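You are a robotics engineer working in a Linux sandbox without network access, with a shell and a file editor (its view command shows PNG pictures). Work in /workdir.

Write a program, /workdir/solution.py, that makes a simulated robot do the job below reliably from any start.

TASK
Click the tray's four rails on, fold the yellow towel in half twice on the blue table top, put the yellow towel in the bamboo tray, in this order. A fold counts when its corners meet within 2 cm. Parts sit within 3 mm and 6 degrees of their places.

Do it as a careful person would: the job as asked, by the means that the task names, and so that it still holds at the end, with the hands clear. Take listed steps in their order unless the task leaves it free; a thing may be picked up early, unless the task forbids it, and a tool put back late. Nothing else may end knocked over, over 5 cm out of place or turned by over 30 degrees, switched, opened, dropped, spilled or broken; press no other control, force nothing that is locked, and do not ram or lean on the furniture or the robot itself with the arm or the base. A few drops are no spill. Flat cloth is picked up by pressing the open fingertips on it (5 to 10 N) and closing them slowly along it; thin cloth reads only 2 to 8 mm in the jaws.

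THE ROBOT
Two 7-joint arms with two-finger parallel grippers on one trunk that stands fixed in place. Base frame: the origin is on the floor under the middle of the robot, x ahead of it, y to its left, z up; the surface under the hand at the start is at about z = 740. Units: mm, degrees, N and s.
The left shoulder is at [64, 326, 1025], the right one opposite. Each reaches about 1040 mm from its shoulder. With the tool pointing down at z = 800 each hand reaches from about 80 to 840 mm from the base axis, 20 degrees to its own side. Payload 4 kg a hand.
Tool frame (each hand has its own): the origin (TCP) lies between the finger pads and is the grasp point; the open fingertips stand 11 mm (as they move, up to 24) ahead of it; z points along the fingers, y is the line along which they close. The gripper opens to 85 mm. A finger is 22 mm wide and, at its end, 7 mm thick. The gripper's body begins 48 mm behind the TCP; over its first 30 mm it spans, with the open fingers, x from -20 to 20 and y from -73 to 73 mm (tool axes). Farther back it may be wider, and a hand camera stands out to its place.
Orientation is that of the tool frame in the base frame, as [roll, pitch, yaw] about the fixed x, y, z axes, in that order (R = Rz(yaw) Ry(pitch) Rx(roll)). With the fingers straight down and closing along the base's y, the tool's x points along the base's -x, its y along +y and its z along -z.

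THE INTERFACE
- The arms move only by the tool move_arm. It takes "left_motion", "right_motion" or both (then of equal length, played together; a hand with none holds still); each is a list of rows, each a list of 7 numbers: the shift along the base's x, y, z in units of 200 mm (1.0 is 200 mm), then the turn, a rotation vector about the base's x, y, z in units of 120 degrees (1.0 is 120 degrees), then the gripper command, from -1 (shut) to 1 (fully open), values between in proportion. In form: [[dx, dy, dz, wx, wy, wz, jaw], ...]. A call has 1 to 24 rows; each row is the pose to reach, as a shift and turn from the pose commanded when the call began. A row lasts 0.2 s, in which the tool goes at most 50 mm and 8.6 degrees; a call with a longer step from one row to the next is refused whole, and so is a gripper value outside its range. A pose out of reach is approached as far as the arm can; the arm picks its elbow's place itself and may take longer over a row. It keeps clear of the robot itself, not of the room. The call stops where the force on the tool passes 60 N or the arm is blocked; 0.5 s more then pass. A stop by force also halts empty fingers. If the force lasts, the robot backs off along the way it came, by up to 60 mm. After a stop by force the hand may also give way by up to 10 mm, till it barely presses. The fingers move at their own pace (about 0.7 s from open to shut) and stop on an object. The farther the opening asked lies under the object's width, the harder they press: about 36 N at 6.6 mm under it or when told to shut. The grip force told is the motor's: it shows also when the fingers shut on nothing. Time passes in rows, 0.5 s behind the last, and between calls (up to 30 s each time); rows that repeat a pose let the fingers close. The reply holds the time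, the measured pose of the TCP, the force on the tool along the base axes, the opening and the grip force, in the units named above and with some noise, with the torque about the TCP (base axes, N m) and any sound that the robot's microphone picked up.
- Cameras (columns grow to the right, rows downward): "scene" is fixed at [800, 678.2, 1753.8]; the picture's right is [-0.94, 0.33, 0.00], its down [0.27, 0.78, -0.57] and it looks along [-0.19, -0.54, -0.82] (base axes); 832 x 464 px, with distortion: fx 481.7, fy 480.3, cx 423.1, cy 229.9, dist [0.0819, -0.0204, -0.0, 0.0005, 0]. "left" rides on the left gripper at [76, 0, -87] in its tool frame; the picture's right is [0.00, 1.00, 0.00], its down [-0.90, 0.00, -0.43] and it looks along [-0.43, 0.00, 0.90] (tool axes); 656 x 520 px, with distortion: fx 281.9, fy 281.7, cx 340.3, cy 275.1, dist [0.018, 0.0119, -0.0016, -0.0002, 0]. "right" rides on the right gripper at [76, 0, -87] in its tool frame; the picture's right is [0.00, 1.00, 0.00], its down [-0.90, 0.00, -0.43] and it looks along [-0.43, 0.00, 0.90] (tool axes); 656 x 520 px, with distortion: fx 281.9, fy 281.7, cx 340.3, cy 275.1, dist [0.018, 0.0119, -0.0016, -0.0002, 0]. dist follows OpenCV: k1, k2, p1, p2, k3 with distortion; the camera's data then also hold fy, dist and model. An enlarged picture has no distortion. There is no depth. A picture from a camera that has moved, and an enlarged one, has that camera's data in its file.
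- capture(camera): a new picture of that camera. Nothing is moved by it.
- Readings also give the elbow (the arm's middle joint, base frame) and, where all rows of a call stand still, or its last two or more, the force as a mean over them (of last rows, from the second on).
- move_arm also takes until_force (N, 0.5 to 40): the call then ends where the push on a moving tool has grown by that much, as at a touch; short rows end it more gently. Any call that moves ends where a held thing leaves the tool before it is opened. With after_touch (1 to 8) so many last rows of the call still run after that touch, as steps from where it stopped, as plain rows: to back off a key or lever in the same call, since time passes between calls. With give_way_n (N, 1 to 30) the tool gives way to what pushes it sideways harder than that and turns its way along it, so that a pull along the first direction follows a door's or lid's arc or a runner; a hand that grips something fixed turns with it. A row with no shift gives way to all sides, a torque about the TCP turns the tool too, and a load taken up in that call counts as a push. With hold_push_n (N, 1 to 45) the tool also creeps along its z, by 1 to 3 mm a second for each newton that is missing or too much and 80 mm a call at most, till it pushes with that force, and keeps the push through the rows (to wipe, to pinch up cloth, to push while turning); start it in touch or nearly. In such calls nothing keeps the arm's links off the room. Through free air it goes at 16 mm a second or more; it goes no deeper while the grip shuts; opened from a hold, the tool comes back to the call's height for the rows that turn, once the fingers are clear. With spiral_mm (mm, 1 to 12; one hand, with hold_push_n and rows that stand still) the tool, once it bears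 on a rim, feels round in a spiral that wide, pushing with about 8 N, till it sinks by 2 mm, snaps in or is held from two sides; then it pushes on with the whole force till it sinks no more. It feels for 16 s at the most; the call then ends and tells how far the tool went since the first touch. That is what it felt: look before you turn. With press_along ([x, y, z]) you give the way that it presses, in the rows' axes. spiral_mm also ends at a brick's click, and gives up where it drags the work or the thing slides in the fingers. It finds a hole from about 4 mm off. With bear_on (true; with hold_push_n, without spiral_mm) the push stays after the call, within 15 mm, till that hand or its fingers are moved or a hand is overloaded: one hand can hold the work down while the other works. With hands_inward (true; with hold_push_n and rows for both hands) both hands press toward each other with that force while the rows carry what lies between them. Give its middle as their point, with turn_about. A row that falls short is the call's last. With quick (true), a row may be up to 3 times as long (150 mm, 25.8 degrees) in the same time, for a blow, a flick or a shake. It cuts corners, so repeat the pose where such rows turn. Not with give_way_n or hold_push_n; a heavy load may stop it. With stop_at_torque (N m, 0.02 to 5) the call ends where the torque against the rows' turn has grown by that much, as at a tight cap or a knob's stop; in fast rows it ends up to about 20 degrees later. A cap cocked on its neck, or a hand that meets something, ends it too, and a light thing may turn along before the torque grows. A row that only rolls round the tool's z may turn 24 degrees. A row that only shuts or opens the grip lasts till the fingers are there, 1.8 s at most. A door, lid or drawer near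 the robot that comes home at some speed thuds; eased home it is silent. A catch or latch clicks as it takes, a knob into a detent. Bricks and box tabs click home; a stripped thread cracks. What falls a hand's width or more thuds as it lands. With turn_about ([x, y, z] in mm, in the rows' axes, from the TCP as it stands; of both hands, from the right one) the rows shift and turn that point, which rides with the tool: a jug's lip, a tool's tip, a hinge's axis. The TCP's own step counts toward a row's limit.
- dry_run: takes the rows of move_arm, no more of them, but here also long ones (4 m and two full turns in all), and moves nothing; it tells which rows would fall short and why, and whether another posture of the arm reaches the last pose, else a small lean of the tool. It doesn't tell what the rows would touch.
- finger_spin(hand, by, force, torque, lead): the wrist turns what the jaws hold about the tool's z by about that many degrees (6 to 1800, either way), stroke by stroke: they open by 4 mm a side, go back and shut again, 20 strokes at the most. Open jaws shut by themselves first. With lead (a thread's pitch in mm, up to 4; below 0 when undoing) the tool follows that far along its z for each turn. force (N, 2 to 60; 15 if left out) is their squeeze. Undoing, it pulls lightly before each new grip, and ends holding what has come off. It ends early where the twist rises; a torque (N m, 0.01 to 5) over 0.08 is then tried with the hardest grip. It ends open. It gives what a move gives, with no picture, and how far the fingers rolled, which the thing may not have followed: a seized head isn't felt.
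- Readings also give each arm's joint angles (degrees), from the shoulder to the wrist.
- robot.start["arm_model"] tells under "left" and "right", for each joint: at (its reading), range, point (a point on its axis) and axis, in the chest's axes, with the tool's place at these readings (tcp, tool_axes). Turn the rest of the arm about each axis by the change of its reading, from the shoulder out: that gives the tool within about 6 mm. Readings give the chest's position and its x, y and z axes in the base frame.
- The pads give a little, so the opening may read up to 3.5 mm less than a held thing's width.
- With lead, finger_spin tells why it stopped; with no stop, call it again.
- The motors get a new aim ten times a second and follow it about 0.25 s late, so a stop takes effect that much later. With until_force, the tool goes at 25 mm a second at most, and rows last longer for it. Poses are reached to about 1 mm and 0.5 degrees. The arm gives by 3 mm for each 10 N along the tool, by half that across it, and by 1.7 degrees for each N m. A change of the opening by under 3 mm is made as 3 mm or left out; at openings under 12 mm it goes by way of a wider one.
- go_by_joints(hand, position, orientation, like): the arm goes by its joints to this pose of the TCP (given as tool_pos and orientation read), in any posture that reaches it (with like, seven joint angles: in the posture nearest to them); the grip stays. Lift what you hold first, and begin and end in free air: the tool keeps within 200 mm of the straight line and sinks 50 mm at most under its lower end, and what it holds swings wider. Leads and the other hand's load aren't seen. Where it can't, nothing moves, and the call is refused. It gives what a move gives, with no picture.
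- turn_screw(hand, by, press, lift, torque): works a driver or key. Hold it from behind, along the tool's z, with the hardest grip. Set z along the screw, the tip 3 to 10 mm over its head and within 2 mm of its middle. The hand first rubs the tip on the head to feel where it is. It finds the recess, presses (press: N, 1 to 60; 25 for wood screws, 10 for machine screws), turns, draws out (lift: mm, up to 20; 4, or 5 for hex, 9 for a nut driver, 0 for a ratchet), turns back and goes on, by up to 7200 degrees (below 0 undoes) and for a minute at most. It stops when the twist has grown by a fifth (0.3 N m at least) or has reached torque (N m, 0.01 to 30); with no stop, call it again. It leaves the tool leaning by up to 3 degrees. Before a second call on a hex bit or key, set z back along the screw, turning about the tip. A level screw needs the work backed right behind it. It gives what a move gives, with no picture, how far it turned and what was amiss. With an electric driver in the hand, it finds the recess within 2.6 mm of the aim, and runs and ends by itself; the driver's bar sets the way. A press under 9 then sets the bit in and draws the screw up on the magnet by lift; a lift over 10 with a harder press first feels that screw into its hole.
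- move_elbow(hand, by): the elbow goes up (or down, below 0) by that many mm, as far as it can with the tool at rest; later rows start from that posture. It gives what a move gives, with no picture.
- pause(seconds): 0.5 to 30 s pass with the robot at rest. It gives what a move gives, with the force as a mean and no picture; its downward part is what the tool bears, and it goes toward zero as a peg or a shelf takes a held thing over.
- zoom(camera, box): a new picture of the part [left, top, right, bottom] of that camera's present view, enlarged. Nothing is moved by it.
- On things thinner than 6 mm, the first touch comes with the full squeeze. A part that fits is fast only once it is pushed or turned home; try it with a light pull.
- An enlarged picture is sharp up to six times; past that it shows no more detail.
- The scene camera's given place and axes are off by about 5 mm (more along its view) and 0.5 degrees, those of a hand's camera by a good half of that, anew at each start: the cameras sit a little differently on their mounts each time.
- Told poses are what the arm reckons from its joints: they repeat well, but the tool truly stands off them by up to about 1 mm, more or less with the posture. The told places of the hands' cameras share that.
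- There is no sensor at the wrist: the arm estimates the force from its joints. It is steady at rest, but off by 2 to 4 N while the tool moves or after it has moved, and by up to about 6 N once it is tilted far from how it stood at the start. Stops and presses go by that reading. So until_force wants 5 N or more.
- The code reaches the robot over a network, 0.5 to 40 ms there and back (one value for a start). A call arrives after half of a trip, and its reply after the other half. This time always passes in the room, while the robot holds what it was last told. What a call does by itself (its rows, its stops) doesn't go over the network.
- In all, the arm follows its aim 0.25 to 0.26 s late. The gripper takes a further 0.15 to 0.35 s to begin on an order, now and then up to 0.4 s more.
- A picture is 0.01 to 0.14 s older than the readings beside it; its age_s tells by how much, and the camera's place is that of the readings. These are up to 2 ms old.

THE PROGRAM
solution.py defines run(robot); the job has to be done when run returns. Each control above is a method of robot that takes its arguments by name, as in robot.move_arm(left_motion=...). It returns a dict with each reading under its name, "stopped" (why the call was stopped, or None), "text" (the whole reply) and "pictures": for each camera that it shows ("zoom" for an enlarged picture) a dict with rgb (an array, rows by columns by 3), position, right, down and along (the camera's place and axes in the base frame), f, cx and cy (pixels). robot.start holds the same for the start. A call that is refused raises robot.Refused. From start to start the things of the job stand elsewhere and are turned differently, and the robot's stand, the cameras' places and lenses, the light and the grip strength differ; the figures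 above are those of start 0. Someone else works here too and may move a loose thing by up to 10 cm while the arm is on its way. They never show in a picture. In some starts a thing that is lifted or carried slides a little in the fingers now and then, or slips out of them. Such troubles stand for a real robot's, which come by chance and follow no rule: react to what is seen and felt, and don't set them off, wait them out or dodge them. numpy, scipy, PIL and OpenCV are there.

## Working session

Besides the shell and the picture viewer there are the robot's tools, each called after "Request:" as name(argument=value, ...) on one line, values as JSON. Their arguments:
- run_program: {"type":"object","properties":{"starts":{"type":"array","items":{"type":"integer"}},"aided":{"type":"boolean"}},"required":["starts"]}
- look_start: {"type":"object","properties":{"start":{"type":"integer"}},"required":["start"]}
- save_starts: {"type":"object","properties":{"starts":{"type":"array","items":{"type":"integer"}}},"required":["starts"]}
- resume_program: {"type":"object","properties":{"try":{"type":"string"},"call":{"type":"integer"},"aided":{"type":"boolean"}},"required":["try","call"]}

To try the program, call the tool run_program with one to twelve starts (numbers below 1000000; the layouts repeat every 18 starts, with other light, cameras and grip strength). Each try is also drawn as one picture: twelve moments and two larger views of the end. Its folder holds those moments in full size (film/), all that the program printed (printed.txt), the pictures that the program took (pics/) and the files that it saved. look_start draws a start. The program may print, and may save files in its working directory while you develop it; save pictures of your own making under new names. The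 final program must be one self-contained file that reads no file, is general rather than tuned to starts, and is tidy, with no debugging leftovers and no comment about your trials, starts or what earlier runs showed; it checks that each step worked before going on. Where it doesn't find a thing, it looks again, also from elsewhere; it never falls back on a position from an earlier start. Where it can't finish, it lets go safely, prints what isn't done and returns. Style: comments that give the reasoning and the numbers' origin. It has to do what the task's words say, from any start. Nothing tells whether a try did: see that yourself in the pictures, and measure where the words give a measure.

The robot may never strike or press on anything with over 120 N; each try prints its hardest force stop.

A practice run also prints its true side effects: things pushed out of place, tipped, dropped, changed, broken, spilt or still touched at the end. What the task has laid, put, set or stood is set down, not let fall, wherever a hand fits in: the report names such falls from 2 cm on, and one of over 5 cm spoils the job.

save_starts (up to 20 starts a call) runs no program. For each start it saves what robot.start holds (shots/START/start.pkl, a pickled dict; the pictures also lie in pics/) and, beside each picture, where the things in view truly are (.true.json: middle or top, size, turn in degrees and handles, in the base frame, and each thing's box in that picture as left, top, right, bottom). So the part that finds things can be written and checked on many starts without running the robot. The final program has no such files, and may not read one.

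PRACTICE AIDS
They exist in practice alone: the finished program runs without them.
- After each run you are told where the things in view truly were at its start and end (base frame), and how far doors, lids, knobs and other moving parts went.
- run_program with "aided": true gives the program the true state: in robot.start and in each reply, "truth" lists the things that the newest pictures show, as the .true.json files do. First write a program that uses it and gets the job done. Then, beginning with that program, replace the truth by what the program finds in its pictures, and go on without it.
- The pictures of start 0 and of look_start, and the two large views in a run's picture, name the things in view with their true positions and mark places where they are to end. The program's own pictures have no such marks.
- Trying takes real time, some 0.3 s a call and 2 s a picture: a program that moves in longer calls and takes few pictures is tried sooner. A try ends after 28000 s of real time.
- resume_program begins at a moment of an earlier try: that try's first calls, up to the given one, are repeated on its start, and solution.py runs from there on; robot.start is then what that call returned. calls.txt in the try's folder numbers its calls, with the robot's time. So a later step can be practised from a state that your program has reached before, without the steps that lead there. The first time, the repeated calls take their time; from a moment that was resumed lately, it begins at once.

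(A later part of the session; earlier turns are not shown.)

```bash
cd /workdir; cat dev/lib.py
```

```text
from collections import namedtuple
from contextlib import suppress

import cv2
import numpy as np
from scipy import ndimage
from scipy.optimize import least_squares
from scipy.spatial.transform import Rotation

HANDS = ("left", "right")
OTHER = {"left": "right", "right": "left"}
SIDE = {"left": 1.0, "right": -1.0}
SHOULDER = {"left": np.array([64.0, 326.0, 1025.0]), "right": np.array([64.0, -326.0, 1025.0])}
UPPER_ARM, FOREARM, WRIST = 421.0, 314.0, 310.0     # from the arm model; WRIST ends at the TCP
REACH = 712.0                               # shoulder to wrist: 735 with a straight elbow, less a margin
TIP = 24.0                                  # nearly shut fingertips stand this far ahead of the TCP
CAMERA = np.array([76.0, 0.0, -87.0])       # a hand camera's place in the tool frame
GAZE = np.array([-0.125, 0.0, 0.992])       # halfway between the picture's top and the fingertips
TABLE_Z = 740.0
TABLE_HALF = np.array([314.0, 487.0])       # of the blue top, along x and y
UP, DOWN = np.array([0.0, 0.0, 1.0]), [0.0, 0.0, -1.0]


class Mishap(Exception):
    """A step went wrong in a way that a new look and another try may mend."""


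class Stuck(Exception):
    """A step can't be done; the text says why."""


def unit(v):
    v = np.asarray(v, float)
    return v / max(np.linalg.norm(v), 1e-9)


def way(deg):
    return np.array([np.cos(np.radians(deg)), np.sin(np.radians(deg))])


def angle(v):
    return float(np.degrees(np.arctan2(v[1], v[0])))


def wrap(deg, period=360.0):
    return (deg + period / 2) % period - period / 2


def across(v):
    return np.array([-v[1], v[0]])


def at(xy, z):
    return np.array([xy[0], xy[1], z], float)


def dist(a, b):
    return float(np.linalg.norm(np.asarray(a, float) - np.asarray(b, float)))


def ramp(value, low, high):
    return np.clip((value - low) / (high - low), 0, 1)


def grid(centre, heading, half, z, cell):
    """Points of a level rectangle; rows run along heading, columns to its left."""
    u = np.arange(-half[0], half[0] + cell / 2, cell)[:, None, None]
    v = np.arange(-half[1], half[1] + cell / 2, cell)[None, :, None]
    return at(centre, z) + u * at(way(heading), 0) + v * at(across(way(heading)), 0)


def disc(radius):
    return cv2.getStructuringElement(cv2.MORPH_ELLIPSE, (2 * int(round(radius)) + 1,) * 2)


def largest_patch(mask):
    labels, count = ndimage.label(mask)
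    return labels == 1 + np.bincount(labels.ravel())[1:].argmax() if count else mask


# ---------------------------------------------------------------- poses

def pose(point, heading, lean=(0.0, 0.0), opening=85.0):
    """A hand's state as [x, y, z, heading, lean x, lean y, opening].

    heading is the compass direction of the tool's x (the camera's side) with the fingers
    down; it is never wrapped, so that paths keep off the wrist's stop at about +-180.
    lean then tips the fingers toward that level direction by its length in degrees."""
    return np.array([*point, heading, *lean, opening], float)


def swing(lean):
    return Rotation.from_rotvec([lean[1], -lean[0], 0.0], degrees=True).as_matrix()


def axes(q):
    c, s = way(q[3])
    return swing(q[4:6]) @ np.array([[c, s, 0.0], [s, -c, 0.0], [0.0, 0.0, -1.0]])


def changed(q, point=None, heading=None, lean=None, opening=None, shift=(0, 0, 0)):
    return pose((q[:3] if point is None else np.asarray(point, float)) + shift,
                q[3] if heading is None else heading, q[4:6] if lean is None else lean,
                q[6] if opening is None else opening)


def tip_of(q):
    return q[:3] + TIP * axes(q)[:, 2]


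def tip_pose(tip, heading, lean=(0.0, 0.0), opening=85.0):
    """The pose that has the shut fingertips at that point."""
    q = pose(tip, heading, lean, opening)
    q[:3] -= TIP * axes(q)[:, 2]
    return q


def finger_pose(q, toward):
    """Shift a pose so that one open finger's tip stands where the shut tips would, and the other
    finger beside it in that level direction. The tips draw back by 13 mm as the jaws open fully."""
    _, y, z = axes(q).T
    return changed(q, shift=np.sign(y[:2] @ toward) * y * q[6] / 2 + 13 * (q[6] / 85) ** 2 * z)


def in_reach(hand, q):
    """Whether the arm, elbow up, gets there without straightening or bending the wrist to its stop (117)."""
    z = axes(q)[:, 2]
    line = q[:3] - WRIST * z - SHOULDER[hand]
    span = np.linalg.norm(line)
    if not 300 < span <= REACH:
        return False
    line /= span
    at_wrist = np.arccos((span ** 2 + FOREARM ** 2 - UPPER_ARM ** 2) / (2 * span * FOREARM))
    forearm = line * np.cos(at_wrist) - unit(UP - line[2] * line) * np.sin(at_wrist)
    return forearm @ z > np.cos(np.radians(107))


def outward(hand, point):
    return angle(np.asarray(point[:2]) - SHOULDER[hand][:2])


def heading_near(hand, point, heading, period=360.0):
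    """The same heading, counted from the middle of the wrist's range (camera outward)."""
    middle = outward(hand, point)
    return middle + wrap(heading - middle, period)


def reaching(hand, tip, heading, lean=(0.0, 0.0), opening=85.0):
    """Fingertips at tip, leaning away from the shoulder by as little as the reach demands."""
    for extra in range(0, 90, 2):
        q = tip_pose(tip, heading, lean + extra * way(outward(hand, tip)), opening)
        if in_reach(hand, q):
            return q
    return tip_pose(tip, heading, lean, opening)


def viewing(hand, point, heading, distance):
    """The pose that has point in the middle of what the hand's camera sees past the open fingers."""
    for lean in range(0, 60, 2):
        q = pose(point, heading, lean * way(outward(hand, point)))
        q[:3] -= axes(q) @ (CAMERA + distance * GAZE)
        if in_reach(hand, q):
            break
    return q


def aside(hand, busy=(0.0, 0.0)):
    """Where an idle hand waits, clear of the busy one and of its camera's view."""
    return pose((400.0, SIDE[hand] * np.clip(SIDE[hand] * busy[1] + 320, 400, 640), 1020.0), 0.0)


# ---------------------------------------------------------------- pictures

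class View:
    """A hand camera's picture, freed of distortion, with its colours measured against the blue top.

    red is log(R/G) and yellow is log(G/B), each less the top's own value, so that neither shade nor
    colour cast matters. Measured (red, yellow): top (0, 0), rail (0.45, 0.3), tray (0.4, 0.52),
    towel (0.45, 0.9 and more), the towel's stripes (0.25, 0.3)."""

    def __init__(self, picture, mount, opening, tint=None):
        self.K = np.array([[picture["f"], 0, picture["cx"]],
                           [0, picture.get("fy", picture["f"]), picture["cy"]], [0, 0, 1.0]])
        self.told = (np.array(picture["position"], float),
                     np.array([picture["right"], picture["down"], picture["along"]], float))
        self.correct(mount)
        rows, cols = picture["rgb"].shape[:2]
        u, v = cv2.initUndistortRectifyMap(self.K, np.array(picture.get("dist", np.zeros(5)), float),
                                           None, self.K, (cols, rows), cv2.CV_32FC1)
        rgb = cv2.remap(picture["rgb"].astype(np.float32), u, v, cv2.INTER_LINEAR, None, cv2.BORDER_REPLICATE)
        self.log = np.log(cv2.GaussianBlur(rgb, (0, 0), 0.6) + 12.0)
        # The fingertips begin 0.10 to 0.16 below the optical axis, the knuckles 0.33 below it.
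        side, low = np.abs(u - self.K[0, 2]) / self.K[0, 0], (v - self.K[1, 2]) / self.K[1, 1]
        gap, tips = opening / 255.0, 0.08 + 0.06 * opening / 85.0
        fingers = (low > tips) & (side > gap - 0.04) & (side < gap + 0.16 + 1.2 * (low - tips))
        self.seen = (u > 1) & (u < cols - 2) & (v > 1) & (v < rows - 2) & ~fingers & (low < 0.30)
        chroma = self.log[..., :2] - self.log[..., 1:]
        if tint is None:        # the top is the one large bluish thing in a first, wide view
            tint = chroma[self.seen][np.argsort(chroma[self.seen].sum(1))[self.seen.sum() // 8]]
        like_top = self.seen & (np.abs(chroma - tint).max(2) < 0.1)
        self.tint = np.median(chroma[like_top], axis=0) if like_top.sum() > 5000 else tint
        self.red, self.yellow = np.moveaxis(chroma - self.tint, 2, 0)
        self.blue = self.seen & (np.abs(self.red) < 0.14) & (np.abs(self.yellow) < 0.2)
        self.dyed = self.seen & (self.yellow - self.red > 0.4) & (self.yellow > 0.7)

    def correct(self, mount):
        """mount: how far the camera truly sits off its told place (mm) and axes (degrees)."""
        place, R = self.told
        self.place = place + mount[:3] @ R
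        self.R = Rotation.from_rotvec(mount[3:], degrees=True).as_matrix() @ R

    def pixels(self, points):
        c = (np.asarray(points, float) - self.place) @ self.R.T @ self.K.T
        return np.clip(c[..., :2] / np.maximum(c[..., 2:], 1e-3), -5000, 5000)

    def on_level(self, pixels, z):
        rays = np.column_stack([pixels, np.ones(len(pixels))]) @ np.linalg.inv(self.K).T @ self.R
        return self.place + rays * ((z - self.place[2]) / rays[:, 2])[:, None]

    def sample(self, points, image):
        """The image's values at a 2-d array of points; 0 outside the picture."""
        uv = self.pixels(points).astype(np.float32)
        return cv2.remap(image.astype(np.float32), uv[..., 0], uv[..., 1], cv2.INTER_LINEAR)

    def shows(self, points):
        return self.sample(points, self.seen) > 0.99

    def region(self, outline):
        """The pixels within a convex outline of points in space."""
        mask = np.zeros(self.seen.shape, np.uint8)
        ahead = outline[(outline - self.place) @ self.R[2] > 30]
        if len(ahead):
            cv2.fillConvexPoly(mask, cv2.convexHull(np.round(self.pixels(ahead)).astype(np.int32)), 1)
        return mask > 0

    def edges(self, points, normals, span):
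        """For each point of an expected outline: how far out (mm) the colour changes most."""
        steps = np.linspace(-span, span, 41)
        line = points[:, None] + steps[None, :, None] * normals[:, None]
        profile = ndimage.gaussian_filter1d(self.sample(line, self.log), 1.0, axis=1)
        slope = np.linalg.norm(np.gradient(profile, steps, axis=1), axis=2)
        k = np.clip(slope.argmax(1), 1, len(steps) - 2)
        a, b, c = (slope[np.arange(len(k)), k + i] for i in (-1, 0, 1))
        between = np.clip(0.5 * (a - c) / np.minimum(a - 2 * b + c, -1e-6), -1, 1)
        return steps[k] + between * (steps[1] - steps[0])


# ---------------------------------------------------------------- the robot at its table

class Bench:
    """The arms and their cameras, with what is known of the table and the tray."""

    def __init__(self, robot):
        self.robot = robot
        self.q = {h: pose((0, 0, 0), -180.0 * SIDE[h]) for h in HANDS}
        self.mount = {h: np.zeros(6) for h in HANDS}
        self.tint = {h: None for h in HANDS}
        self.table = None           # middle of the blue top
        self.overview = []
        self.tray = None            # x, y and the heading of its length
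        self.filled = set()         # sides of the tray that have their rail
        self.clicks = 0
        self.towel = None           # where to look for the towel first
        self.take(robot.start)

    def take(self, reply):
        """Rows are relative, so each call starts from the pose that was last measured."""
        self.reply = reply
        self.clicks += "snap" in str(reply.get("heard"))
        for h in HANDS:
            R = Rotation.from_euler("xyz", reply[h + "_orientation"], degrees=True).as_matrix()
            lean = unit(R[:2, 2]) * np.degrees(np.arccos(np.clip(-R[2, 2], -1, 1)))
            heading = angle((swing(lean).T @ R)[:2, 0])
            old = self.q[h]
            self.q[h] = pose(reply[h + "_tool_pos"], old[3] + wrap(heading - old[3]), lean, old[6])

    def width(self, hand):
        return self.reply[hand + "_grip_width"]

    def rows(self, hand, states):
        start = self.q[hand]
        return [[*((q[:3] - start[:3]) / 200.0),
                 *(Rotation.from_matrix(axes(q) @ axes(start).T).as_rotvec(degrees=True) / 120.0),
                 float(np.clip(q[6] / 42.5 - 1, -1, 1))] for q in states]

    def move(self, step=42.0, turn=7.5, rest=0, **goals):
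        """Go through one pose or a list of poses for each hand named, in rows of at most step mm and
        turn degrees; other keywords go to move_arm. Tells whether a touch that was asked for ended it."""
        paths = {h: np.atleast_2d(goals.pop(h)) for h in HANDS if h in goals}
        states = {h: [] for h in paths}
        last = {h: self.q[h] for h in paths}
        for k in range(len(next(iter(paths.values())))):
            gaps = [paths[h][k] - last[h] for h in paths]
            n = int(np.ceil(max(max(np.linalg.norm(g[:3]) / step, np.linalg.norm(g[3:6]) / turn, 1)
                                for g in gaps)))
            for h, gap in zip(paths, gaps):
                states[h] += [last[h] + gap * (i + 1) / n for i in range(n)]
                last[h] = paths[h][k]
        for h in paths:
            states[h] += [last[h]] * rest
        total = len(states[h])
        size = int(np.ceil(total / np.ceil(total / 20)))
        for i in range(0, total, size):
            part = {h: states[h][i:i + size] for h in paths}
            try:
                reply = self.robot.move_arm(**{h + "_motion": self.rows(h, part[h]) for h in paths}, **goals)
            except self.robot.Refused as refusal:
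                raise Mishap(f"a move was refused: {refusal}")
            for h in paths:
                self.q[h] = part[h][-1].copy()
            self.take(reply)
            if reply["stopped"] and "as much as was asked" in reply["stopped"]:
                return True
            if reply["stopped"] and "spiral_mm" not in goals:
                raise Mishap(reply["stopped"].split(";")[0])
            if "out of reach" in reply["text"]:
                raise Mishap("a pose was out of reach")
        return False

    def can_do(self, stations):
        """Whether the arms would get through these poses, one for each hand named at each station."""
        try:
            reply = self.robot.dry_run(**{h + "_motion": self.rows(h, [s[h] for s in stations]) for h in stations[0]})
        except self.robot.Refused:
            return False
        return reply["text"].startswith("every row is in reach")

    def reset_posture(self, hand, q):
        """Go to q with the shoulder bent forward and the elbow up: all joints are mid-range there."""
        side, bearing = SIDE[hand], outward(hand, q)
        like = [-side * bearing, 25, 0, 85, 0, 70, -side * (q[3] - bearing)]
        try:
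            reply = self.robot.go_by_joints(
                hand=hand, position=q[:3].tolist(), like=[float(a) for a in like],
                orientation=Rotation.from_matrix(axes(q)).as_euler("xyz", degrees=True).tolist())
        except self.robot.Refused:      # the posture stays as it is, which mostly does as well
            self.move(**{hand: changed(q, opening=self.q[hand][6])})
            return
        self.q[hand] = changed(q, opening=self.q[hand][6])
        self.take(reply)

    def part(self):
        """Of two hands that stand one behind the other, the nearer has its wrist under the other's
        elbow and can't rise. So it draws aside at the height it has."""
        if self.q["left"][1] - self.q["right"][1] < 160:
            for hand in sorted(HANDS, key=lambda h: self.q[h][0]):
                q, y = self.q[hand], np.clip(self.q[OTHER[hand]][1] + 250 * SIDE[hand], -300, 300)
                goal = {hand: reaching(hand, (tip_of(q)[0], y, tip_of(q)[2]), q[3], opening=q[6])}
                if SIDE[hand] * (y - q[1]) > 100 and self.can_do([goal]):
                    return self.move(**goal)

    def go_empty(self, drift=60, **goals):
        """Move empty hands high over the table. Near the shoulder the arm's first and third joints
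        drift apart, until the elbow sinks or a joint meets its stop: that is set right here."""
        def in_turn():      # who goes toward its own side goes first
            for hand in sorted(goals, key=lambda h: SIDE[h] * (self.q[h][1] - goals[h][1])):
                self.go_empty(drift, **{hand: goals[hand]})

        self.part()
        if len(goals) == 2 and self.q["left"][1] - self.q["right"][1] < 160:
            return in_turn()
        for hand in goals:
            joints = self.reply[hand + "_joint angles"]
            if abs(joints[2]) > drift or joints[3] < 0:
                self.lift(hand, 950)
                self.reset_posture(hand, pose((520.0, 300.0 * SIDE[hand], 1000.0), 0.0))
        # Arms that move together make way for each other with their elbows, but may meet on the way.
        if len(goals) == 2 and not self.can_do([goals]):
            return in_turn()
        self.move(**goals)

    def grip(self, hand, opening):
        self.move(**{hand: changed(self.q[hand], opening=opening)})

    def lift(self, hand, z):
        """Straight up to z at least, leaning only if the reach demands it."""
        q = self.q[hand]
        if q[2] < z:
            self.move(**{hand: reaching(hand, tip_of(q) + (z - q[2]) * UP, q[3], q[4:6], q[6])})

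    def look(self, hand):
        picture = self.robot.capture(camera=hand)["pictures"][hand]
        view = View(picture, self.mount[hand], self.width(hand), self.tint[hand])
        self.tint[hand] = view.tint
        return view

    def look_at(self, hand, xy, distance, heading=0.0):
        """A picture of that place on the table, with the other hand out of the way."""
        goal = viewing(hand, at(xy, TABLE_Z), heading, distance)
        self.go_empty(**{OTHER[hand]: aside(OTHER[hand], goal), hand: goal})
        return self.look(hand)

    def look_over(self):
        """Two pictures, the left hand's and the right hand's, that together show all within reach."""
        self.go_empty(**{h: viewing(h, at(self.table + [-70, 240 * SIDE[h]], TABLE_Z), 0, 530) for h in HANDS})
        self.overview = [self.look(hand) for hand in HANDS]
        return self.overview

    def inside(self, xy):
        """How far xy lies within the edges of the blue top."""
        return (TABLE_HALF - np.abs(np.asarray(xy)[..., :2] - self.table)).min(-1)


def find_table(views):
    """The middle of the top's rectangle that takes in the most blue and the least else."""
    cell = 4.0
    level = grid((620.0, 0.0), 0, (700, 900), TABLE_Z, cell)
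    votes = sum(v.sample(level, 2.0 * largest_patch(v.blue) - v.seen) for v in views)
    score = ndimage.uniform_filter(votes, 2 * (TABLE_HALF // cell) + 1, mode="constant")
    return level[np.unravel_index(score.argmax(), score.shape)][:2]
```

```bash
cd /workdir; cat dev/towel.py dev/towelwork.py
```

```text
# ---------------------------------------------------------------- seeing the towel

TOWEL = np.array([450.0, 313.0])    # length and width, measured flat
CELL = 2.0


class Shape(namedtuple("Shape", "corners faults")):
    """A quadrilateral. Side k runs from corner k to the next; its fault is how far the outline strays from it."""

    def side(self, k):
        return self.corners[k % 4], self.corners[(k + 1) % 4]

    def side_middle(self, k):
        return np.mean(self.side(k), axis=0)

    @property
    def size(self):
        """From side 2 to side 0, and from side 3 to side 1."""
        return np.array([dist(self.side_middle(k), self.side_middle(k + 2)) for k in (0, 1)])

    @property
    def lengths(self):
        return np.array([dist(*self.side(k)) for k in range(4)])

    @property
    def skew(self):
        """The difference of the diagonals."""
        return abs(dist(*self.corners[::2]) - dist(*self.corners[1::2]))


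def tray_box(tray):
    return np.array([at(tray[:2] + u * way(tray[2]) * TRAY_HALF[0] + v * across(way(tray[2])) * TRAY_HALF[1], z)
                     for u in (-1, 1) for v in (-1, 1) for z in (TABLE_Z, RAIL_TOP)])


def fourfold(image):
    """Edge directions as complex numbers that are alike for edges at right angles."""
    g = ndimage.gaussian_filter(image, 0.8, order=(1, 0)) + 1j * ndimage.gaussian_filter(image, 0.8, order=(0, 1))
    return g ** 4 / (np.abs(g) ** 2 + 1e-9)


class Cloth:
    """The towel from above, on a map of the top whose rows run along x and whose columns run along y."""

    def __init__(self, bench, view, z=TABLE_Z + 2):
        level = grid(bench.table, 0, TABLE_HALF + 60, z, CELL)
        self.view, self.xy = view, level[..., :2]
        red, self.yellow, seen = view.sample(level, view.red), view.sample(level, view.yellow), view.shows(level)
        dyed = view.sample(level, view.dyed) > 0.5
        # On the blue, all that is reddish is towel. Before wood or the floor only its dye tells it.
        on_blue = seen & (bench.inside(level) > 5) & (view.sample(level, view.region(tray_box(bench.tray))) == 0)
        mask = ndimage.binary_closing(ndimage.binary_opening(dyed, disc(1)), disc(5)) | (on_blue & (red > 0.2))
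        labels, count = ndimage.label(ndimage.binary_opening(mask, disc(1)))
        self.mask = ndimage.binary_fill_holes(labels == 1 + np.bincount(labels[dyed], minlength=count + 2)[1:].argmax())
        self.area = self.mask.sum() * CELL ** 2 / TOWEL.prod()      # as a share of the flat towel's
        if self.area < 0.05:
            raise Mishap("the towel is not in the picture")
        self.middle = self.xy[self.mask].mean(0)
        self.whole = seen[ndimage.binary_dilation(self.mask, disc(2))].all()
        self.weave = fourfold(self.yellow) * ndimage.binary_erosion(self.mask, disc(2))
        contour = max(cv2.findContours(self.mask.astype(np.uint8), cv2.RETR_EXTERNAL, cv2.CHAIN_APPROX_NONE)[0], key=len)
        cells = tuple(contour[:, 0, ::-1].T)
        self.outline = self.xy[cells]
        # The share of a disc round a point of the outline that is cloth: a quarter at a corner, half on a hem.
        share = cv2.filter2D(self.mask.astype(np.float32), -1, disc(20) / disc(20).sum())[cells]
        share += np.linspace(0, 1e-4, len(share))       # no ties
        self.pointed = ramp(-share, -0.40, -0.27) * (share == ndimage.minimum_filter1d(share, 41, mode="wrap"))

    def inner(self, k):
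        """A point well on the cloth behind point k of the outline."""
        return self.xy[self.mask & (np.linalg.norm(self.xy - self.outline[k], axis=2) < 42)].mean(0)

    def has_moved(self, view):
        """Whether that picture shows blue top well within the outline, or dye well outside it."""
        level = np.dstack([self.xy, np.full(self.mask.shape, TABLE_Z + 2)])
        depth = CELL * (ndimage.distance_transform_edt(self.mask) - ndimage.distance_transform_edt(~self.mask))
        blue, dyed = view.sample(level, view.blue) > 0.9, view.sample(level, view.dyed) > 0.9
        # What stands up from the top seems to lie farther out, the more so the lower the camera is.
        margin = 10 if self.shape(0).faults.max() < 8 and self.area > 0.4 else 70
        return (blue & (depth > margin / 3 + 3)).sum() + (dyed & (depth < -margin)).sum() > 150

    def shape(self, toward):
        """The four straight sides that the outline keeps to most. Side 0 faces along the plaid, about
        toward that heading; the others follow to the left. Cloth shears, so each side may be askew."""
        heading = toward + wrap(np.degrees(np.angle(self.weave.sum())) / 4 - toward, 90)
        lines = []
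        for k in range(4):
            normals = way(heading + 90 * k + np.arange(-12.0, 12.1))
            out = self.outline @ normals
            levels = out.max(0) - np.arange(0.0, 36.0)[:, None]
            votes = (np.abs(out[:, None] - levels) < 2.5).sum(0)
            i, j = np.unravel_index(votes.argmax(), votes.shape)
            on = self.outline[np.abs(out[:, j] - levels[i, j]) < 4]
            normal = np.linalg.eigh(np.cov(on.T) + 100 * np.eye(2) - 100 * np.outer(normals[:, j], normals[:, j]))[1][:, 0]
            normal *= np.sign(normal @ normals[:, j])
            lines.append([*normal, on.mean(0) @ normal + CELL / 2])
        lines = np.array(lines)
        corners = np.array([np.linalg.solve(lines[[k - 1, k], :2], lines[[k - 1, k], 2]) for k in range(4)])
        gaps = [np.linalg.norm(np.linspace(a, b, 60)[:, None] - self.outline, axis=2).min(1).max()
                for a, b in zip(corners, np.roll(corners, -1, 0))]
        return Shape(corners, np.maximum(gaps, (self.outline @ lines[:, :2].T - lines[:, 2]).max(0)))


# ---------------------------------------------------------------- handling cloth

def tray_gap(bench, xy):
    """How far xy lies from the tray's outline."""
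    local = (np.asarray(xy) - bench.tray[:2]) @ np.array([way(bench.tray[2]), across(way(bench.tray[2]))]).T
    return np.linalg.norm(np.maximum(np.abs(local) - TRAY_HALF, 0), axis=-1)


def near_x(bench):
    """How near to the robot cloth may lie."""
    return max(bench.table[0] - TABLE_HALF[0] + 25, 390.0)


def free_y(bench, width, wanted):
    """The y nearest to wanted at which cloth of that width lies clear of the tray and of the top's left edge."""
    return min(max(wanted, tray_box(bench.tray)[:, 1].max() + width / 2 + 30),
               bench.table[1] + TABLE_HALF[1] - width / 2 - 40)


def see_towel(bench, distance=420.0):
    """The whole towel in one picture of the right hand's camera, which is the calibrated one."""
    xy = bench.table - [50, 0] if bench.towel is None else bench.towel
    for shift in (None, (-60, 120), (-60, -200), (80, 0), (-120, 260)):
        if shift:
            xy, distance = bench.table + shift, 540.0
        for _ in range(3):
            view = bench.look_at("right", xy, distance)
            update_tray(bench, view)
            try:
                cloth = Cloth(bench, view)
            except Mishap:
                break
            bench.towel = cloth.middle
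            if cloth.whole and dist(cloth.middle, xy) < 100:
                return cloth
            xy, distance = cloth.middle, min(distance + 70 * (not cloth.whole), 560.0)
    raise Stuck("the towel was not found")


def hover(bench, poses, height=110.0):
    """Bring the hands named over these poses, with the other one out of the way."""
    bench.go_empty(30, **{h: changed(poses[h], shift=height * UP) if h in poses else aside(h) for h in HANDS})


def carry(bench, stations, step=18.0):
    """Take the held cloth through these poses of the hands, and make sure that it is still held."""
    bench.move(**{h: [s[h] for s in stations] for h in stations[0]}, step=step)
    if min(bench.width(h) for h in stations[0]) < 0.7:
        raise Mishap("the cloth slipped from the fingers")


def let_go(bench):
    """Lay down what still hangs from the hands, open them and draw them back. One that is blocked by
    the other gets a second turn."""
    for hand in 2 * HANDS:
        try:
            laden = {h: q for h, q in bench.q.items() if q[6] < 5 and bench.width(h) > 0.7 and q[2] > CARRY_Z}
            if laden:       # on a slant, so that the cloth trails out
                x, _, z = min(laden.values(), key=lambda q: q[2])[:3]
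                shift = (z - 825) * np.array([0.6 * np.sign(near_x(bench) + 160 - x), 0, -1])
                bench.move(**{h: reaching(h, tip_of(q) + shift, q[3], q[4:6], 0) for h, q in laden.items()}, step=20)
        except Mishap:
            pass
        try:
            if bench.q[hand][6] < 30:
                bench.grip(hand, 50)
            q = bench.q[hand]
            if q[2] < CARRY_Z:
                bench.move(**{hand: reaching(hand, tip_of(q) + [0, 15 * SIDE[hand], CARRY_Z + 40 - q[2]], q[3], q[4:6], q[6])})
        except Mishap:
            pass


# ---------------------------------------------------------------- spreading the towel

CORNERS = np.array([(1, -1), (1, 1), (-1, 1), (-1, -1)])      # by the signs of x and y


def plan_stroke(bench, tracks):
    """For one or two tracks on the top: the poses of the shut hands that can follow them, or None."""
    if len(tracks) == 2:        # the left hand rather takes what lies left, or farther out
        tracks = sorted(tracks, key=lambda t: -np.mean(t, axis=0) @ way(55))
        choices = [dict(zip(HANDS, order)) for order in (tracks, tracks[::-1])]
    else:
        choices = [{h: tracks[0]} for h in sorted(HANDS, key=lambda h: dist(SHOULDER[h][:2], np.mean(tracks[0], axis=0)))]
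    for choice in choices:
        line = choice["left"][0] - choice["right"][0] if len(choice) == 2 else np.array([0.0, 200.0])
        # The hands need more room the farther one reaches across, and the forearms must not cross.
        reach = max(-SIDE[h] * track[0][1] for h, track in choice.items())
        if np.linalg.norm(line) < 125 + 30 * ramp(reach, 20, 140) or line[1] < 50 - abs(line[0]) / 2:
            continue
        plan = {}
        for h, track in choice.items():
            # Side by side the hands need 150 mm; for less they lean apart. A hand on the other's side
            # of the table leans so that its wrist stays out from under the other arm.
            lean = max(0.0, 165 - np.linalg.norm(line)) / 3 * unit(line) + [0, 16 * ramp(-SIDE[h] * track[0][1], 0, 200)]
            heading = heading_near(h, track[0], angle(line) - 90, 180)
            plan[h] = [reaching(h, at(xy, TABLE_Z + 10), heading, -SIDE[h] * lean, 0) for xy in track]
        over = {h: changed(plan[h][0], shift=(0, 0, 110)) if h in plan else aside(h) for h in HANDS}
        if bench.can_do([over] + [{**over, **{h: plan[h][i] for h in plan}} for i in range(len(tracks[0]))]):
            return plan
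    return None


def slide(bench, cloth, tracks, force=7):
    """Press shut fingertips on the cloth and slide them along these tracks, if they can be reached. A pinch
    near a corner would curl it for good; a fingertip just slips once the cloth is taut. A hand whose
    track stays in one place holds the cloth down there, with three times the force."""
    plan = plan_stroke(bench, tracks)
    if not plan:
        return False
    hover(bench, {h: plan[h][0] for h in plan})
    if cloth.has_moved(bench.look(max(plan))):
        raise Mishap("the towel has been moved")
    bench.move(**{h: plan[h][0] for h in plan})
    bench.move(**{h: bench.q[h] for h in plan}, rest=6, hold_push_n=force, press_along=DOWN)
    moving = [h for h in plan if dist(plan[h][0], plan[h][-1]) > 1]
    for hand in plan.keys() - moving:
        bench.move(**{hand: bench.q[hand]}, rest=3, hold_push_n=3 * force, press_along=DOWN, bear_on=True)
    bench.move(**{h: [changed(q, shift=(bench.q[h][2] - plan[h][0][2]) * UP) for q in plan[h][1:]] for h in moving},
               step=min(12, max(dist(plan[h][0], plan[h][-1]) for h in moving) / 5), hold_push_n=force, press_along=DOWN)
    dbg_mark(bench, "slid", 0)
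    bench.move(**{h: changed(plan[h][-1], shift=80 * UP) for h in plan})
    bench.part()
    bench.move(**{h: changed(bench.q[h], opening=85) for h in plan})
    return True


def handle(bench, cloth, corner):
    """Where to press on the cloth to draw out that corner (signs of x and y), and how surely it is one."""
    out = (cloth.outline - cloth.middle) * corner
    merit = out.sum(1) / 280 + cloth.pointed
    merit[(out.min(1) < 0) | (tray_gap(bench, cloth.outline) < 40) | (bench.inside(cloth.outline) < 10)] = -1
    k = merit.argmax()
    return cloth.outline[k] + 16 * unit(cloth.inner(k) - cloth.outline[k]), max(cloth.pointed[k], 0.3) * (merit[k] > 0)


def draw_out(bench, cloth, size, drawn):
    """Slide the two corners that gain most by it to where the flat towel has them. drawn counts, for each
    corner, how much it has been drawn lately: one that did not follow must not be tried for ever."""
    half = size / 2
    centre = np.array([near_x(bench) + half[0], free_y(bench, size[1], 30)])
    starts, sure = map(np.array, zip(*(handle(bench, cloth, corner) for corner in CORNERS)))
    goals = centre + CORNERS * (half - 12)
    strokes = []
    for picks in ([0, 1], [1, 2], [2, 3], [3, 0], [0, 2], [1, 3], [0], [1], [2], [3]):
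        if sure[picks].min() == 0:
            continue
        # Cloth can't be pushed. So the hands part first, and then go on only along the line between them.
        shift = np.zeros(2)
        for k in picks:
            shift = np.where((starts[k] - goals[k] - shift) * CORNERS[k] > 0, starts[k] - goals[k], shift)
        ends = goals[picks] + shift * (CORNERS[picks].sum(0) != 0)
        gain = sure[picks] ** 2 / (1 + drawn[picks]) @ np.minimum(np.linalg.norm(ends - starts[picks], axis=1) + 5, 120)
        # A pull along a diagonal shears the weave.
        gain *= 0.6 if picks in ([0, 2], [1, 3]) else 1
        strokes.append((gain, picks, [[starts[k], goals[k] + shift, end] for k, end in zip(picks, ends)]))
    for _, picks, tracks in sorted(strokes, key=lambda stroke: -stroke[0]):
        before = drawn.copy()
        drawn /= 2
        drawn[picks] += 3       # a stroke that ends in a mishap stays counted so, and is not the next one again
        if slide(bench, cloth, tracks):
            drawn[picks] -= 2
            bench.towel = (centre + cloth.middle) / 2
            return
        drawn[:] = before
    raise Mishap("no corner of the towel can be reached")


def free_corner(bench, cloth, shape):
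    """A corner that pokes out from under a flap locks it. Hold that corner down and draw the rest of
    the cloth off it. Tells whether there was one."""
    for k in np.argsort(-shape.faults):
        a, b = shape.side(k)
        inward = across(unit(b - a))
        out = (a - cloth.outline) @ inward
        tip = cloth.outline[out > out.max() - 3].mean(0) + 5 * inward
        away = unit(unit(b - a) * np.sign(((a + b) / 2 - tip) @ (b - a)) + 0.58 * inward)
        if out.max() > 12 and tray_gap(bench, tip) > 15 and bench.inside(tip) > 10:
            return slide(bench, cloth, [[tip, tip], [tip + 200 * away, tip + 260 * away]])
    return False


def unroll(bench, cloth, shape, k):
    """Slide that side of the cloth inward: a flap folded under it clings to the table and rolls out."""
    a, b = shape.side(k)
    inward, along = unit(shape.side_middle(k + 2) - shape.side_middle(k)), unit(b - a)
    # The flaps that are left at this stage are up to 50 mm deep, and take twice that to roll out.
    for spots in ((-110, 110), (0,)):
        if slide(bench, cloth, [[(a + b) / 2 + s * along + depth * inward for depth in (70, 190)] for s in spots]):
            return


def hem_of(shape):
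    """The ends of the short side by which the towel is taken, for the left hand and for the right."""
    return shape.side(1 if shape.size[0] < shape.size[1] else 2)


def spread(bench):
    """Work the towel until it lies open and within reach, and return the hem to take it by. Ripples do no
    harm, for it is hung up next; flaps do."""
    drawn, unrolled, before, freed, allowed = np.zeros(4), np.zeros(4), 0.0, False, 9.0
    for _ in range(40):
        try:
            cloth = see_towel(bench)
            shape = cloth.shape(0)
            size = TOWEL if shape.size[0] > 380 else TOWEL[::-1]
            short = np.tile(size[::-1], 2) - shape.lengths
            tucked = shape.faults.max() > allowed or short.max() > 15
            placed = all(in_reach(h, pose(at(corner + 28 * unit(cloth.middle - corner), 820), 0))
                         and bench.inside(corner) > 12 for h, corner in zip(HANDS, hem_of(shape)))
            if not tucked and shape.skew < 25 and placed:
                return hem_of(shape)
            if tucked and 0.8 < cloth.area < before + 0.08:       # drawing the corners out gains no more
                freed = not freed and free_corner(bench, cloth, shape)
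                if not freed:
                    k = np.argmax(shape.faults + np.maximum(np.roll(short, 1), np.roll(short, -1)) / 2 - 15 * unrolled)
                    unrolled[k] += 1
                    allowed += 3 * (cloth.area > 0.97 and short.max() < 15)     # a small dog-ear may have to stay
                    drawn[:], before = 0, 0.0
                    unroll(bench, cloth, shape, k)
            else:
                before = cloth.area
                draw_out(bench, cloth, size, drawn)
        except Mishap as mishap:
            print("Trying again, because", mishap)
            let_go(bench)
    raise Stuck("the towel would not lie flat")
```

```bash
cd /workdir; cat dev/an11.py; python3 dev/an11.py 085; python3 dev/an10.py 085; cat dev/r3.py; cat dev/chk.py
```

```text
# fold 1 release
import re,sys,glob,json,numpy as np
C=lambda l:np.array(json.loads(re.search(r'\[\[.*?\]\]',l).group(0)),float)
S=lambda v:'('+' '.join('%3d'%x for x in np.round(v))+')'
for run in sys.argv[1:]:
 for d in sorted(glob.glob(f'/workdir/runs/{run}_*')):
    L=open(d+'/log.txt').read().split('\n'); last={}
    for i,l in enumerate(L):
        if 'tips' in l: last[l.split(']')[1].split('[')[0].strip()]=l
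        if 'TRIAL (' in l: held=C(L[i+1])[:,2]; tr=l.split('TRIAL')[1].replace('crease','')
        if 'FOLD1' in l:
            c=C(L[i-1]); o=np.argsort(c[:,1]); order=[*sorted(o[:2],key=lambda k:held[k]),*sorted(o[2:],key=lambda k:held[k])]
            out=d[-12:].replace('_start','.')
            for name,k,b,h in(('R',1,0,1),('L',3,2,0)):
                out+=' '+name
                for tag in('at C','open'):
                    c=C(last[tag])[order]; t=C(last[tag].split('tips')[1])
                    out+=S(c[k]-t[h]) if tag=='at C' else 'tip'+S((t[h]-c[b])[:2])+'>'+S(c[k]-c[b])
                    if tag=='at C': out+=' w'+last['pinched'].split(' w ')[1].split()[h]+'/'+last[tag].split(' w ')[1].split()[h]
            print(out,tr[:13],'top',last['open'].split('top')[1])
085.203 R( -1 -22   0) w3.40/2.70tip( 34  21)>( 15   4  -1) L(  0  19   0) w4.90/2.70tip( 33 -14)>( 17   6   1)  (0.93 -10.2) top  19
085.204 R( -2 -22   0) w6.00/2.30tip( 38  23)>( 10   2   2) L( -1  13   1) w5.60/2.30tip( 31 -17)>(  9  -2   2)  (0.90 -5.00) top  14
085.205 R(  0 -16   0) w7.20/2.40tip( 37  19)>( 13   3   2) L(  0  16   5) w6.40/2.40tip( 33 -12)>( 20   1   2)  (0.91 -9.75) top  19
085.206 R( -1 -20   0) w6.00/2.40tip( 33  20)>( -2   4  -1) L(  0  16   1) w5.20/2.40tip( 30 -13)>( 15   4   1)  (0.91 -6.75) top  16
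085.207 R(  1  -6  14) w4.00/3.30tip( 34  23)>(  5   7  10) L(  0  15   0) w2.30/2.30tip( 35 -17)>( 15   2   1)  (0.90 -5.00) top  14
085.208 R(  0 -21   1) w2.70/2.70tip( 34  23)>(  0   1   2) L(  0  16   1) w3.20/2.70tip( 32 -19)>( 17   2   2)  (0.93 -6.75) top  14
085.209 R( -1 -13   1) w4.30/2.80tip( 37  22)>( 18   0   5) L(  0  15   0) w5.20/2.40tip( 35 -17)>(  5  -5   2)  (0.87 -2.75) top  24
085.210 R( -1 -14  -2) w7.40/2.30tip( 36  22)>( 10   5   0) L( -1   8  16) w3.10/3.10tip( 44 -19)>( 12  -9  11)  (0.87 -12.2) top  18
085.211 R(  0 -17   3) w7.20/2.40tip( 33  23)>( 10   7   1) L(  0  15   1) w2.40/2.40tip( 29 -14)>(  9  -2  -1)  (0.92 -9.25) top  32
085.212 R( -1 -22   1) w6.00/2.40tip( 35  21)>(  7   4   2) L( -1  17   2) w2.40/2.40tip( 33 -16)>( 11  -7   2)  (0.91 -7.75) top  31
085.213 R( -1 -15  -1) w7.50/2.30tip( 36  25)>( 14   7   1) L( -1  16   2) w6.80/2.30tip( 31 -18)>( 12  -4   2)  (0.92 -13.5) top  25
085.214 R( -1 -18   1) w8.40/2.50tip( 36  19)>( 23   1   1) L( -1  11   3) w7.10/2.50tip( 32 -14)>( 20  -6   4)  (0.90 -5.00) top  19
085.203 F1 ( 15   4)( 17   6) ir ( 29   2)(  6  -2) | 18 ( -1  18)(  3  10)( -1   9) | 11 (  3  11)( -1  11)(  2   1)
085.204 F1 ( 10   2)(  9  -2) ir (  5  -1)( -1  -1) | 13 ( -1  12)(  2   1)( -3   1) |  7 (  2   1)(  0   1)( -4   1)
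085.205 F1 ( 13   3)( 20   1) ir ( -1   0)(  3   2) | 11 (  0  11)( -3   9)( -3   6) | 13 (  3  -1)( -3  10)(  0   1)
085.206 F1 ( -2   4)( 15   4) ir ( -9   6)(  6   6) | 10 (  2   8)( -3   7)(  2   0) | 18 (  2   4)( -6  15)(  2   0)
085.207 F1 (  5   7)( 15   2) ir ( -1   5)(  6   3) | 17 (  0  16)(  3   9)(  3  -1) | 22 ( -2  17)(  4   8)(  3  -4)
085.208 F1 (  0   1)( 17   2) ir ( -2   2)(  7   1) | 10 (  5   8)( -2   7)(  0   3) | 14 (  6   2)( -5  11)(  3   2)
085.209 F1 ( 18   0)(  5  -5) ir ( -3   2)( -2   1) | 14 ( -2  10)(  2   3)(  2   1) | 17 (  3   0)( -5  10)(  0   1)
085.210 F1 ( 10   5)( 12  -9) ir ( -1   0)(  4   0) | 15 (  1  15)(  7   4)( -4   6) | 20 (  0  20)(  4   2)( -2   2)
085.211 F1 ( 10   7)(  9  -2) ir ( 13   8)(-14   4) | 25 (-23   9)( -9  18)(-10   7) | 106 (-86  -9)(-92  29)( -9   5)
085.212 F1 (  7   4)( 11  -7) ir (  3  -1)( -2  -4) | 17 ( -2  16)(  9   3)( -1   4) | 17 ( -4  17)(  0   7)( -2   1)
085.213 F1 ( 14   7)( 12  -4) ir ( 22   7)( -5   1) | 27 ( -4  23)( 19  11)( -7   4) | 29 ( -6  20)( 22  12)( -4   0)
085.214 F1 ( 23   1)( 20  -6) ir (  2  -2)(  6  -2) | 11 (  3  10)(  1   7)( -3   7) |  9 (  9   0)(  7  -1)(  5  -2)
OPT=dict(l0=3,l1=13,depth=58,span=70,force=28)
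def pinch2(bench, holds, corners, heading, inward, l0,l1,depth,span,force):
    def astride(corners,lean,w,z=8):
        tips = {h: corners[h] + depth * inward - SIDE[h] * holds[h].inset * way(heading) for h in holds}
        return {h: finger_pose(reaching(h, at(tips[h], TABLE_Z + z), heading + holds[h].turn, lean * inward, w), -inward) for h in holds}
    hover(bench, astride(corners,l0,span), 70)
    seen = {h: find_corner(bench, bench.look(h), corners[h], SIDE[h] * way(heading) - inward) for h in holds}
    a=astride(seen,l0,span); bench.move(**a)
    bench.move(**{h: bench.q[h] for h in holds}, rest=6, hold_push_n=force)
    q0={h:bench.q[h].copy() for h in holds}
    def path(h):
        out=[]
        for w in np.linspace(span-4,0,11):
            f=(1/(max(w,8)+7)-1/(span+7))/(1/15-1/(span+7)) if l1>l0 else 1-w/span
            q=astride(seen,l0+(l1-l0)*f,w)[h]; q[:3]+=q0[h][:3]-a[h][:3]
            q[2]-=13*((w/85)**2-(span/85)**2)*-1*0
            out.append(q)
        return out
    P={h:path(h) for h in holds}
    bench.move(**{h:P[h][:7] for h in holds}, rest=0, hold_push_n=force); brief(bench,'right','mid'); bench.robot.capture(camera='right')
    bench.move(**{h:[changed(q,shift=(0,0,bench.q[h][2]-P[h][6][2])) for q in P[h][7:]] for h in holds}, rest=2, hold_push_n=force); brief(bench,'right','end')
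    show(bench,'  pinched'); bench.robot.capture(camera='right')
    return seen
def stow(bench, shape):
    left, right = shape.side(1); e=OPT['depth']-54
    heading, turn = angle(left - right), 90 + wrap(bench.tray[2] - 90, 180)
    inward, ahead = -across(way(heading)), -across(way(turn))
    holds = {h: Hold(50.0+e, 26.0, 0.0, -12.0) for h in HANDS}
    corners = pinch2(bench, holds, {"left": left, "right": right}, heading, inward, **OPT)
    corners = hang_up(bench, holds, corners, heading, inward, shape.corners.mean(0), turn, 265+e)
    corners = ends(bench.tray[:2], turn, dist(*corners.values()))
    for far, high, share in ((167, 225, 0), (162, 165-e, 0), (118, 140-e, 0), (72, 123-e, 0.2), (40, 95-e, 0.4), (15, 66, 0.7),
                             (-5, 42, 1), (-32+e, 20, 1)):
        down = holding(holds, corners, turn, ahead, lambda h: (far, high), share)
        carry(bench, [down], 15)
        if far in(40,15,-5): show(bench,'  p%d'%far)
    dbg_mark(bench, "down", 0)
    release(bench, holds, down, -ahead, 46+e)
    bench.towel = bench.tray[:2]
def run(robot):
    A=boot(robot,'077_start190',369)
    try:
        global pinch_edge
        pinch_edge=lambda b,h,c,hd,i,**k: pinch2(b,h,c,hd,i,**OPT)
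        C=see_towel(A,300); show(A,'  start'); stow(A,C.shape(80)); C=see_towel(A,300)
    except Exception as e:
        log('FAILED',_tb.format_exc()[-500:])
import dis,builtins,sys
src=open('/workdir/solution.py').read(); code=compile(src,'s','exec')
def walk(c):
    yield c
    for k in c.co_consts:
        if hasattr(k,'co_code'): yield from walk(k)
st={i.argval for c in walk(code) for i in dis.get_instructions(c) if i.opname in('STORE_NAME','STORE_GLOBAL')}
for c in walk(code):
    for i in dis.get_instructions(c):
        if i.opname in('LOAD_GLOBAL','LOAD_NAME') and i.argval not in st and not hasattr(builtins,i.argval) and i.argval!='__name__': print('UNDEFINED',i.argval,c.co_name)
import re
if 'P = dict(' in src:
    d=src[src.index('P = dict('):]; d=d[:d.index('\n\n')]; keys=set(re.findall(r'(\w+)=',d))
    for k in set(re.findall(r"\bP\['(\w+)'\]",src))-keys: print('NO KEY',k)
```

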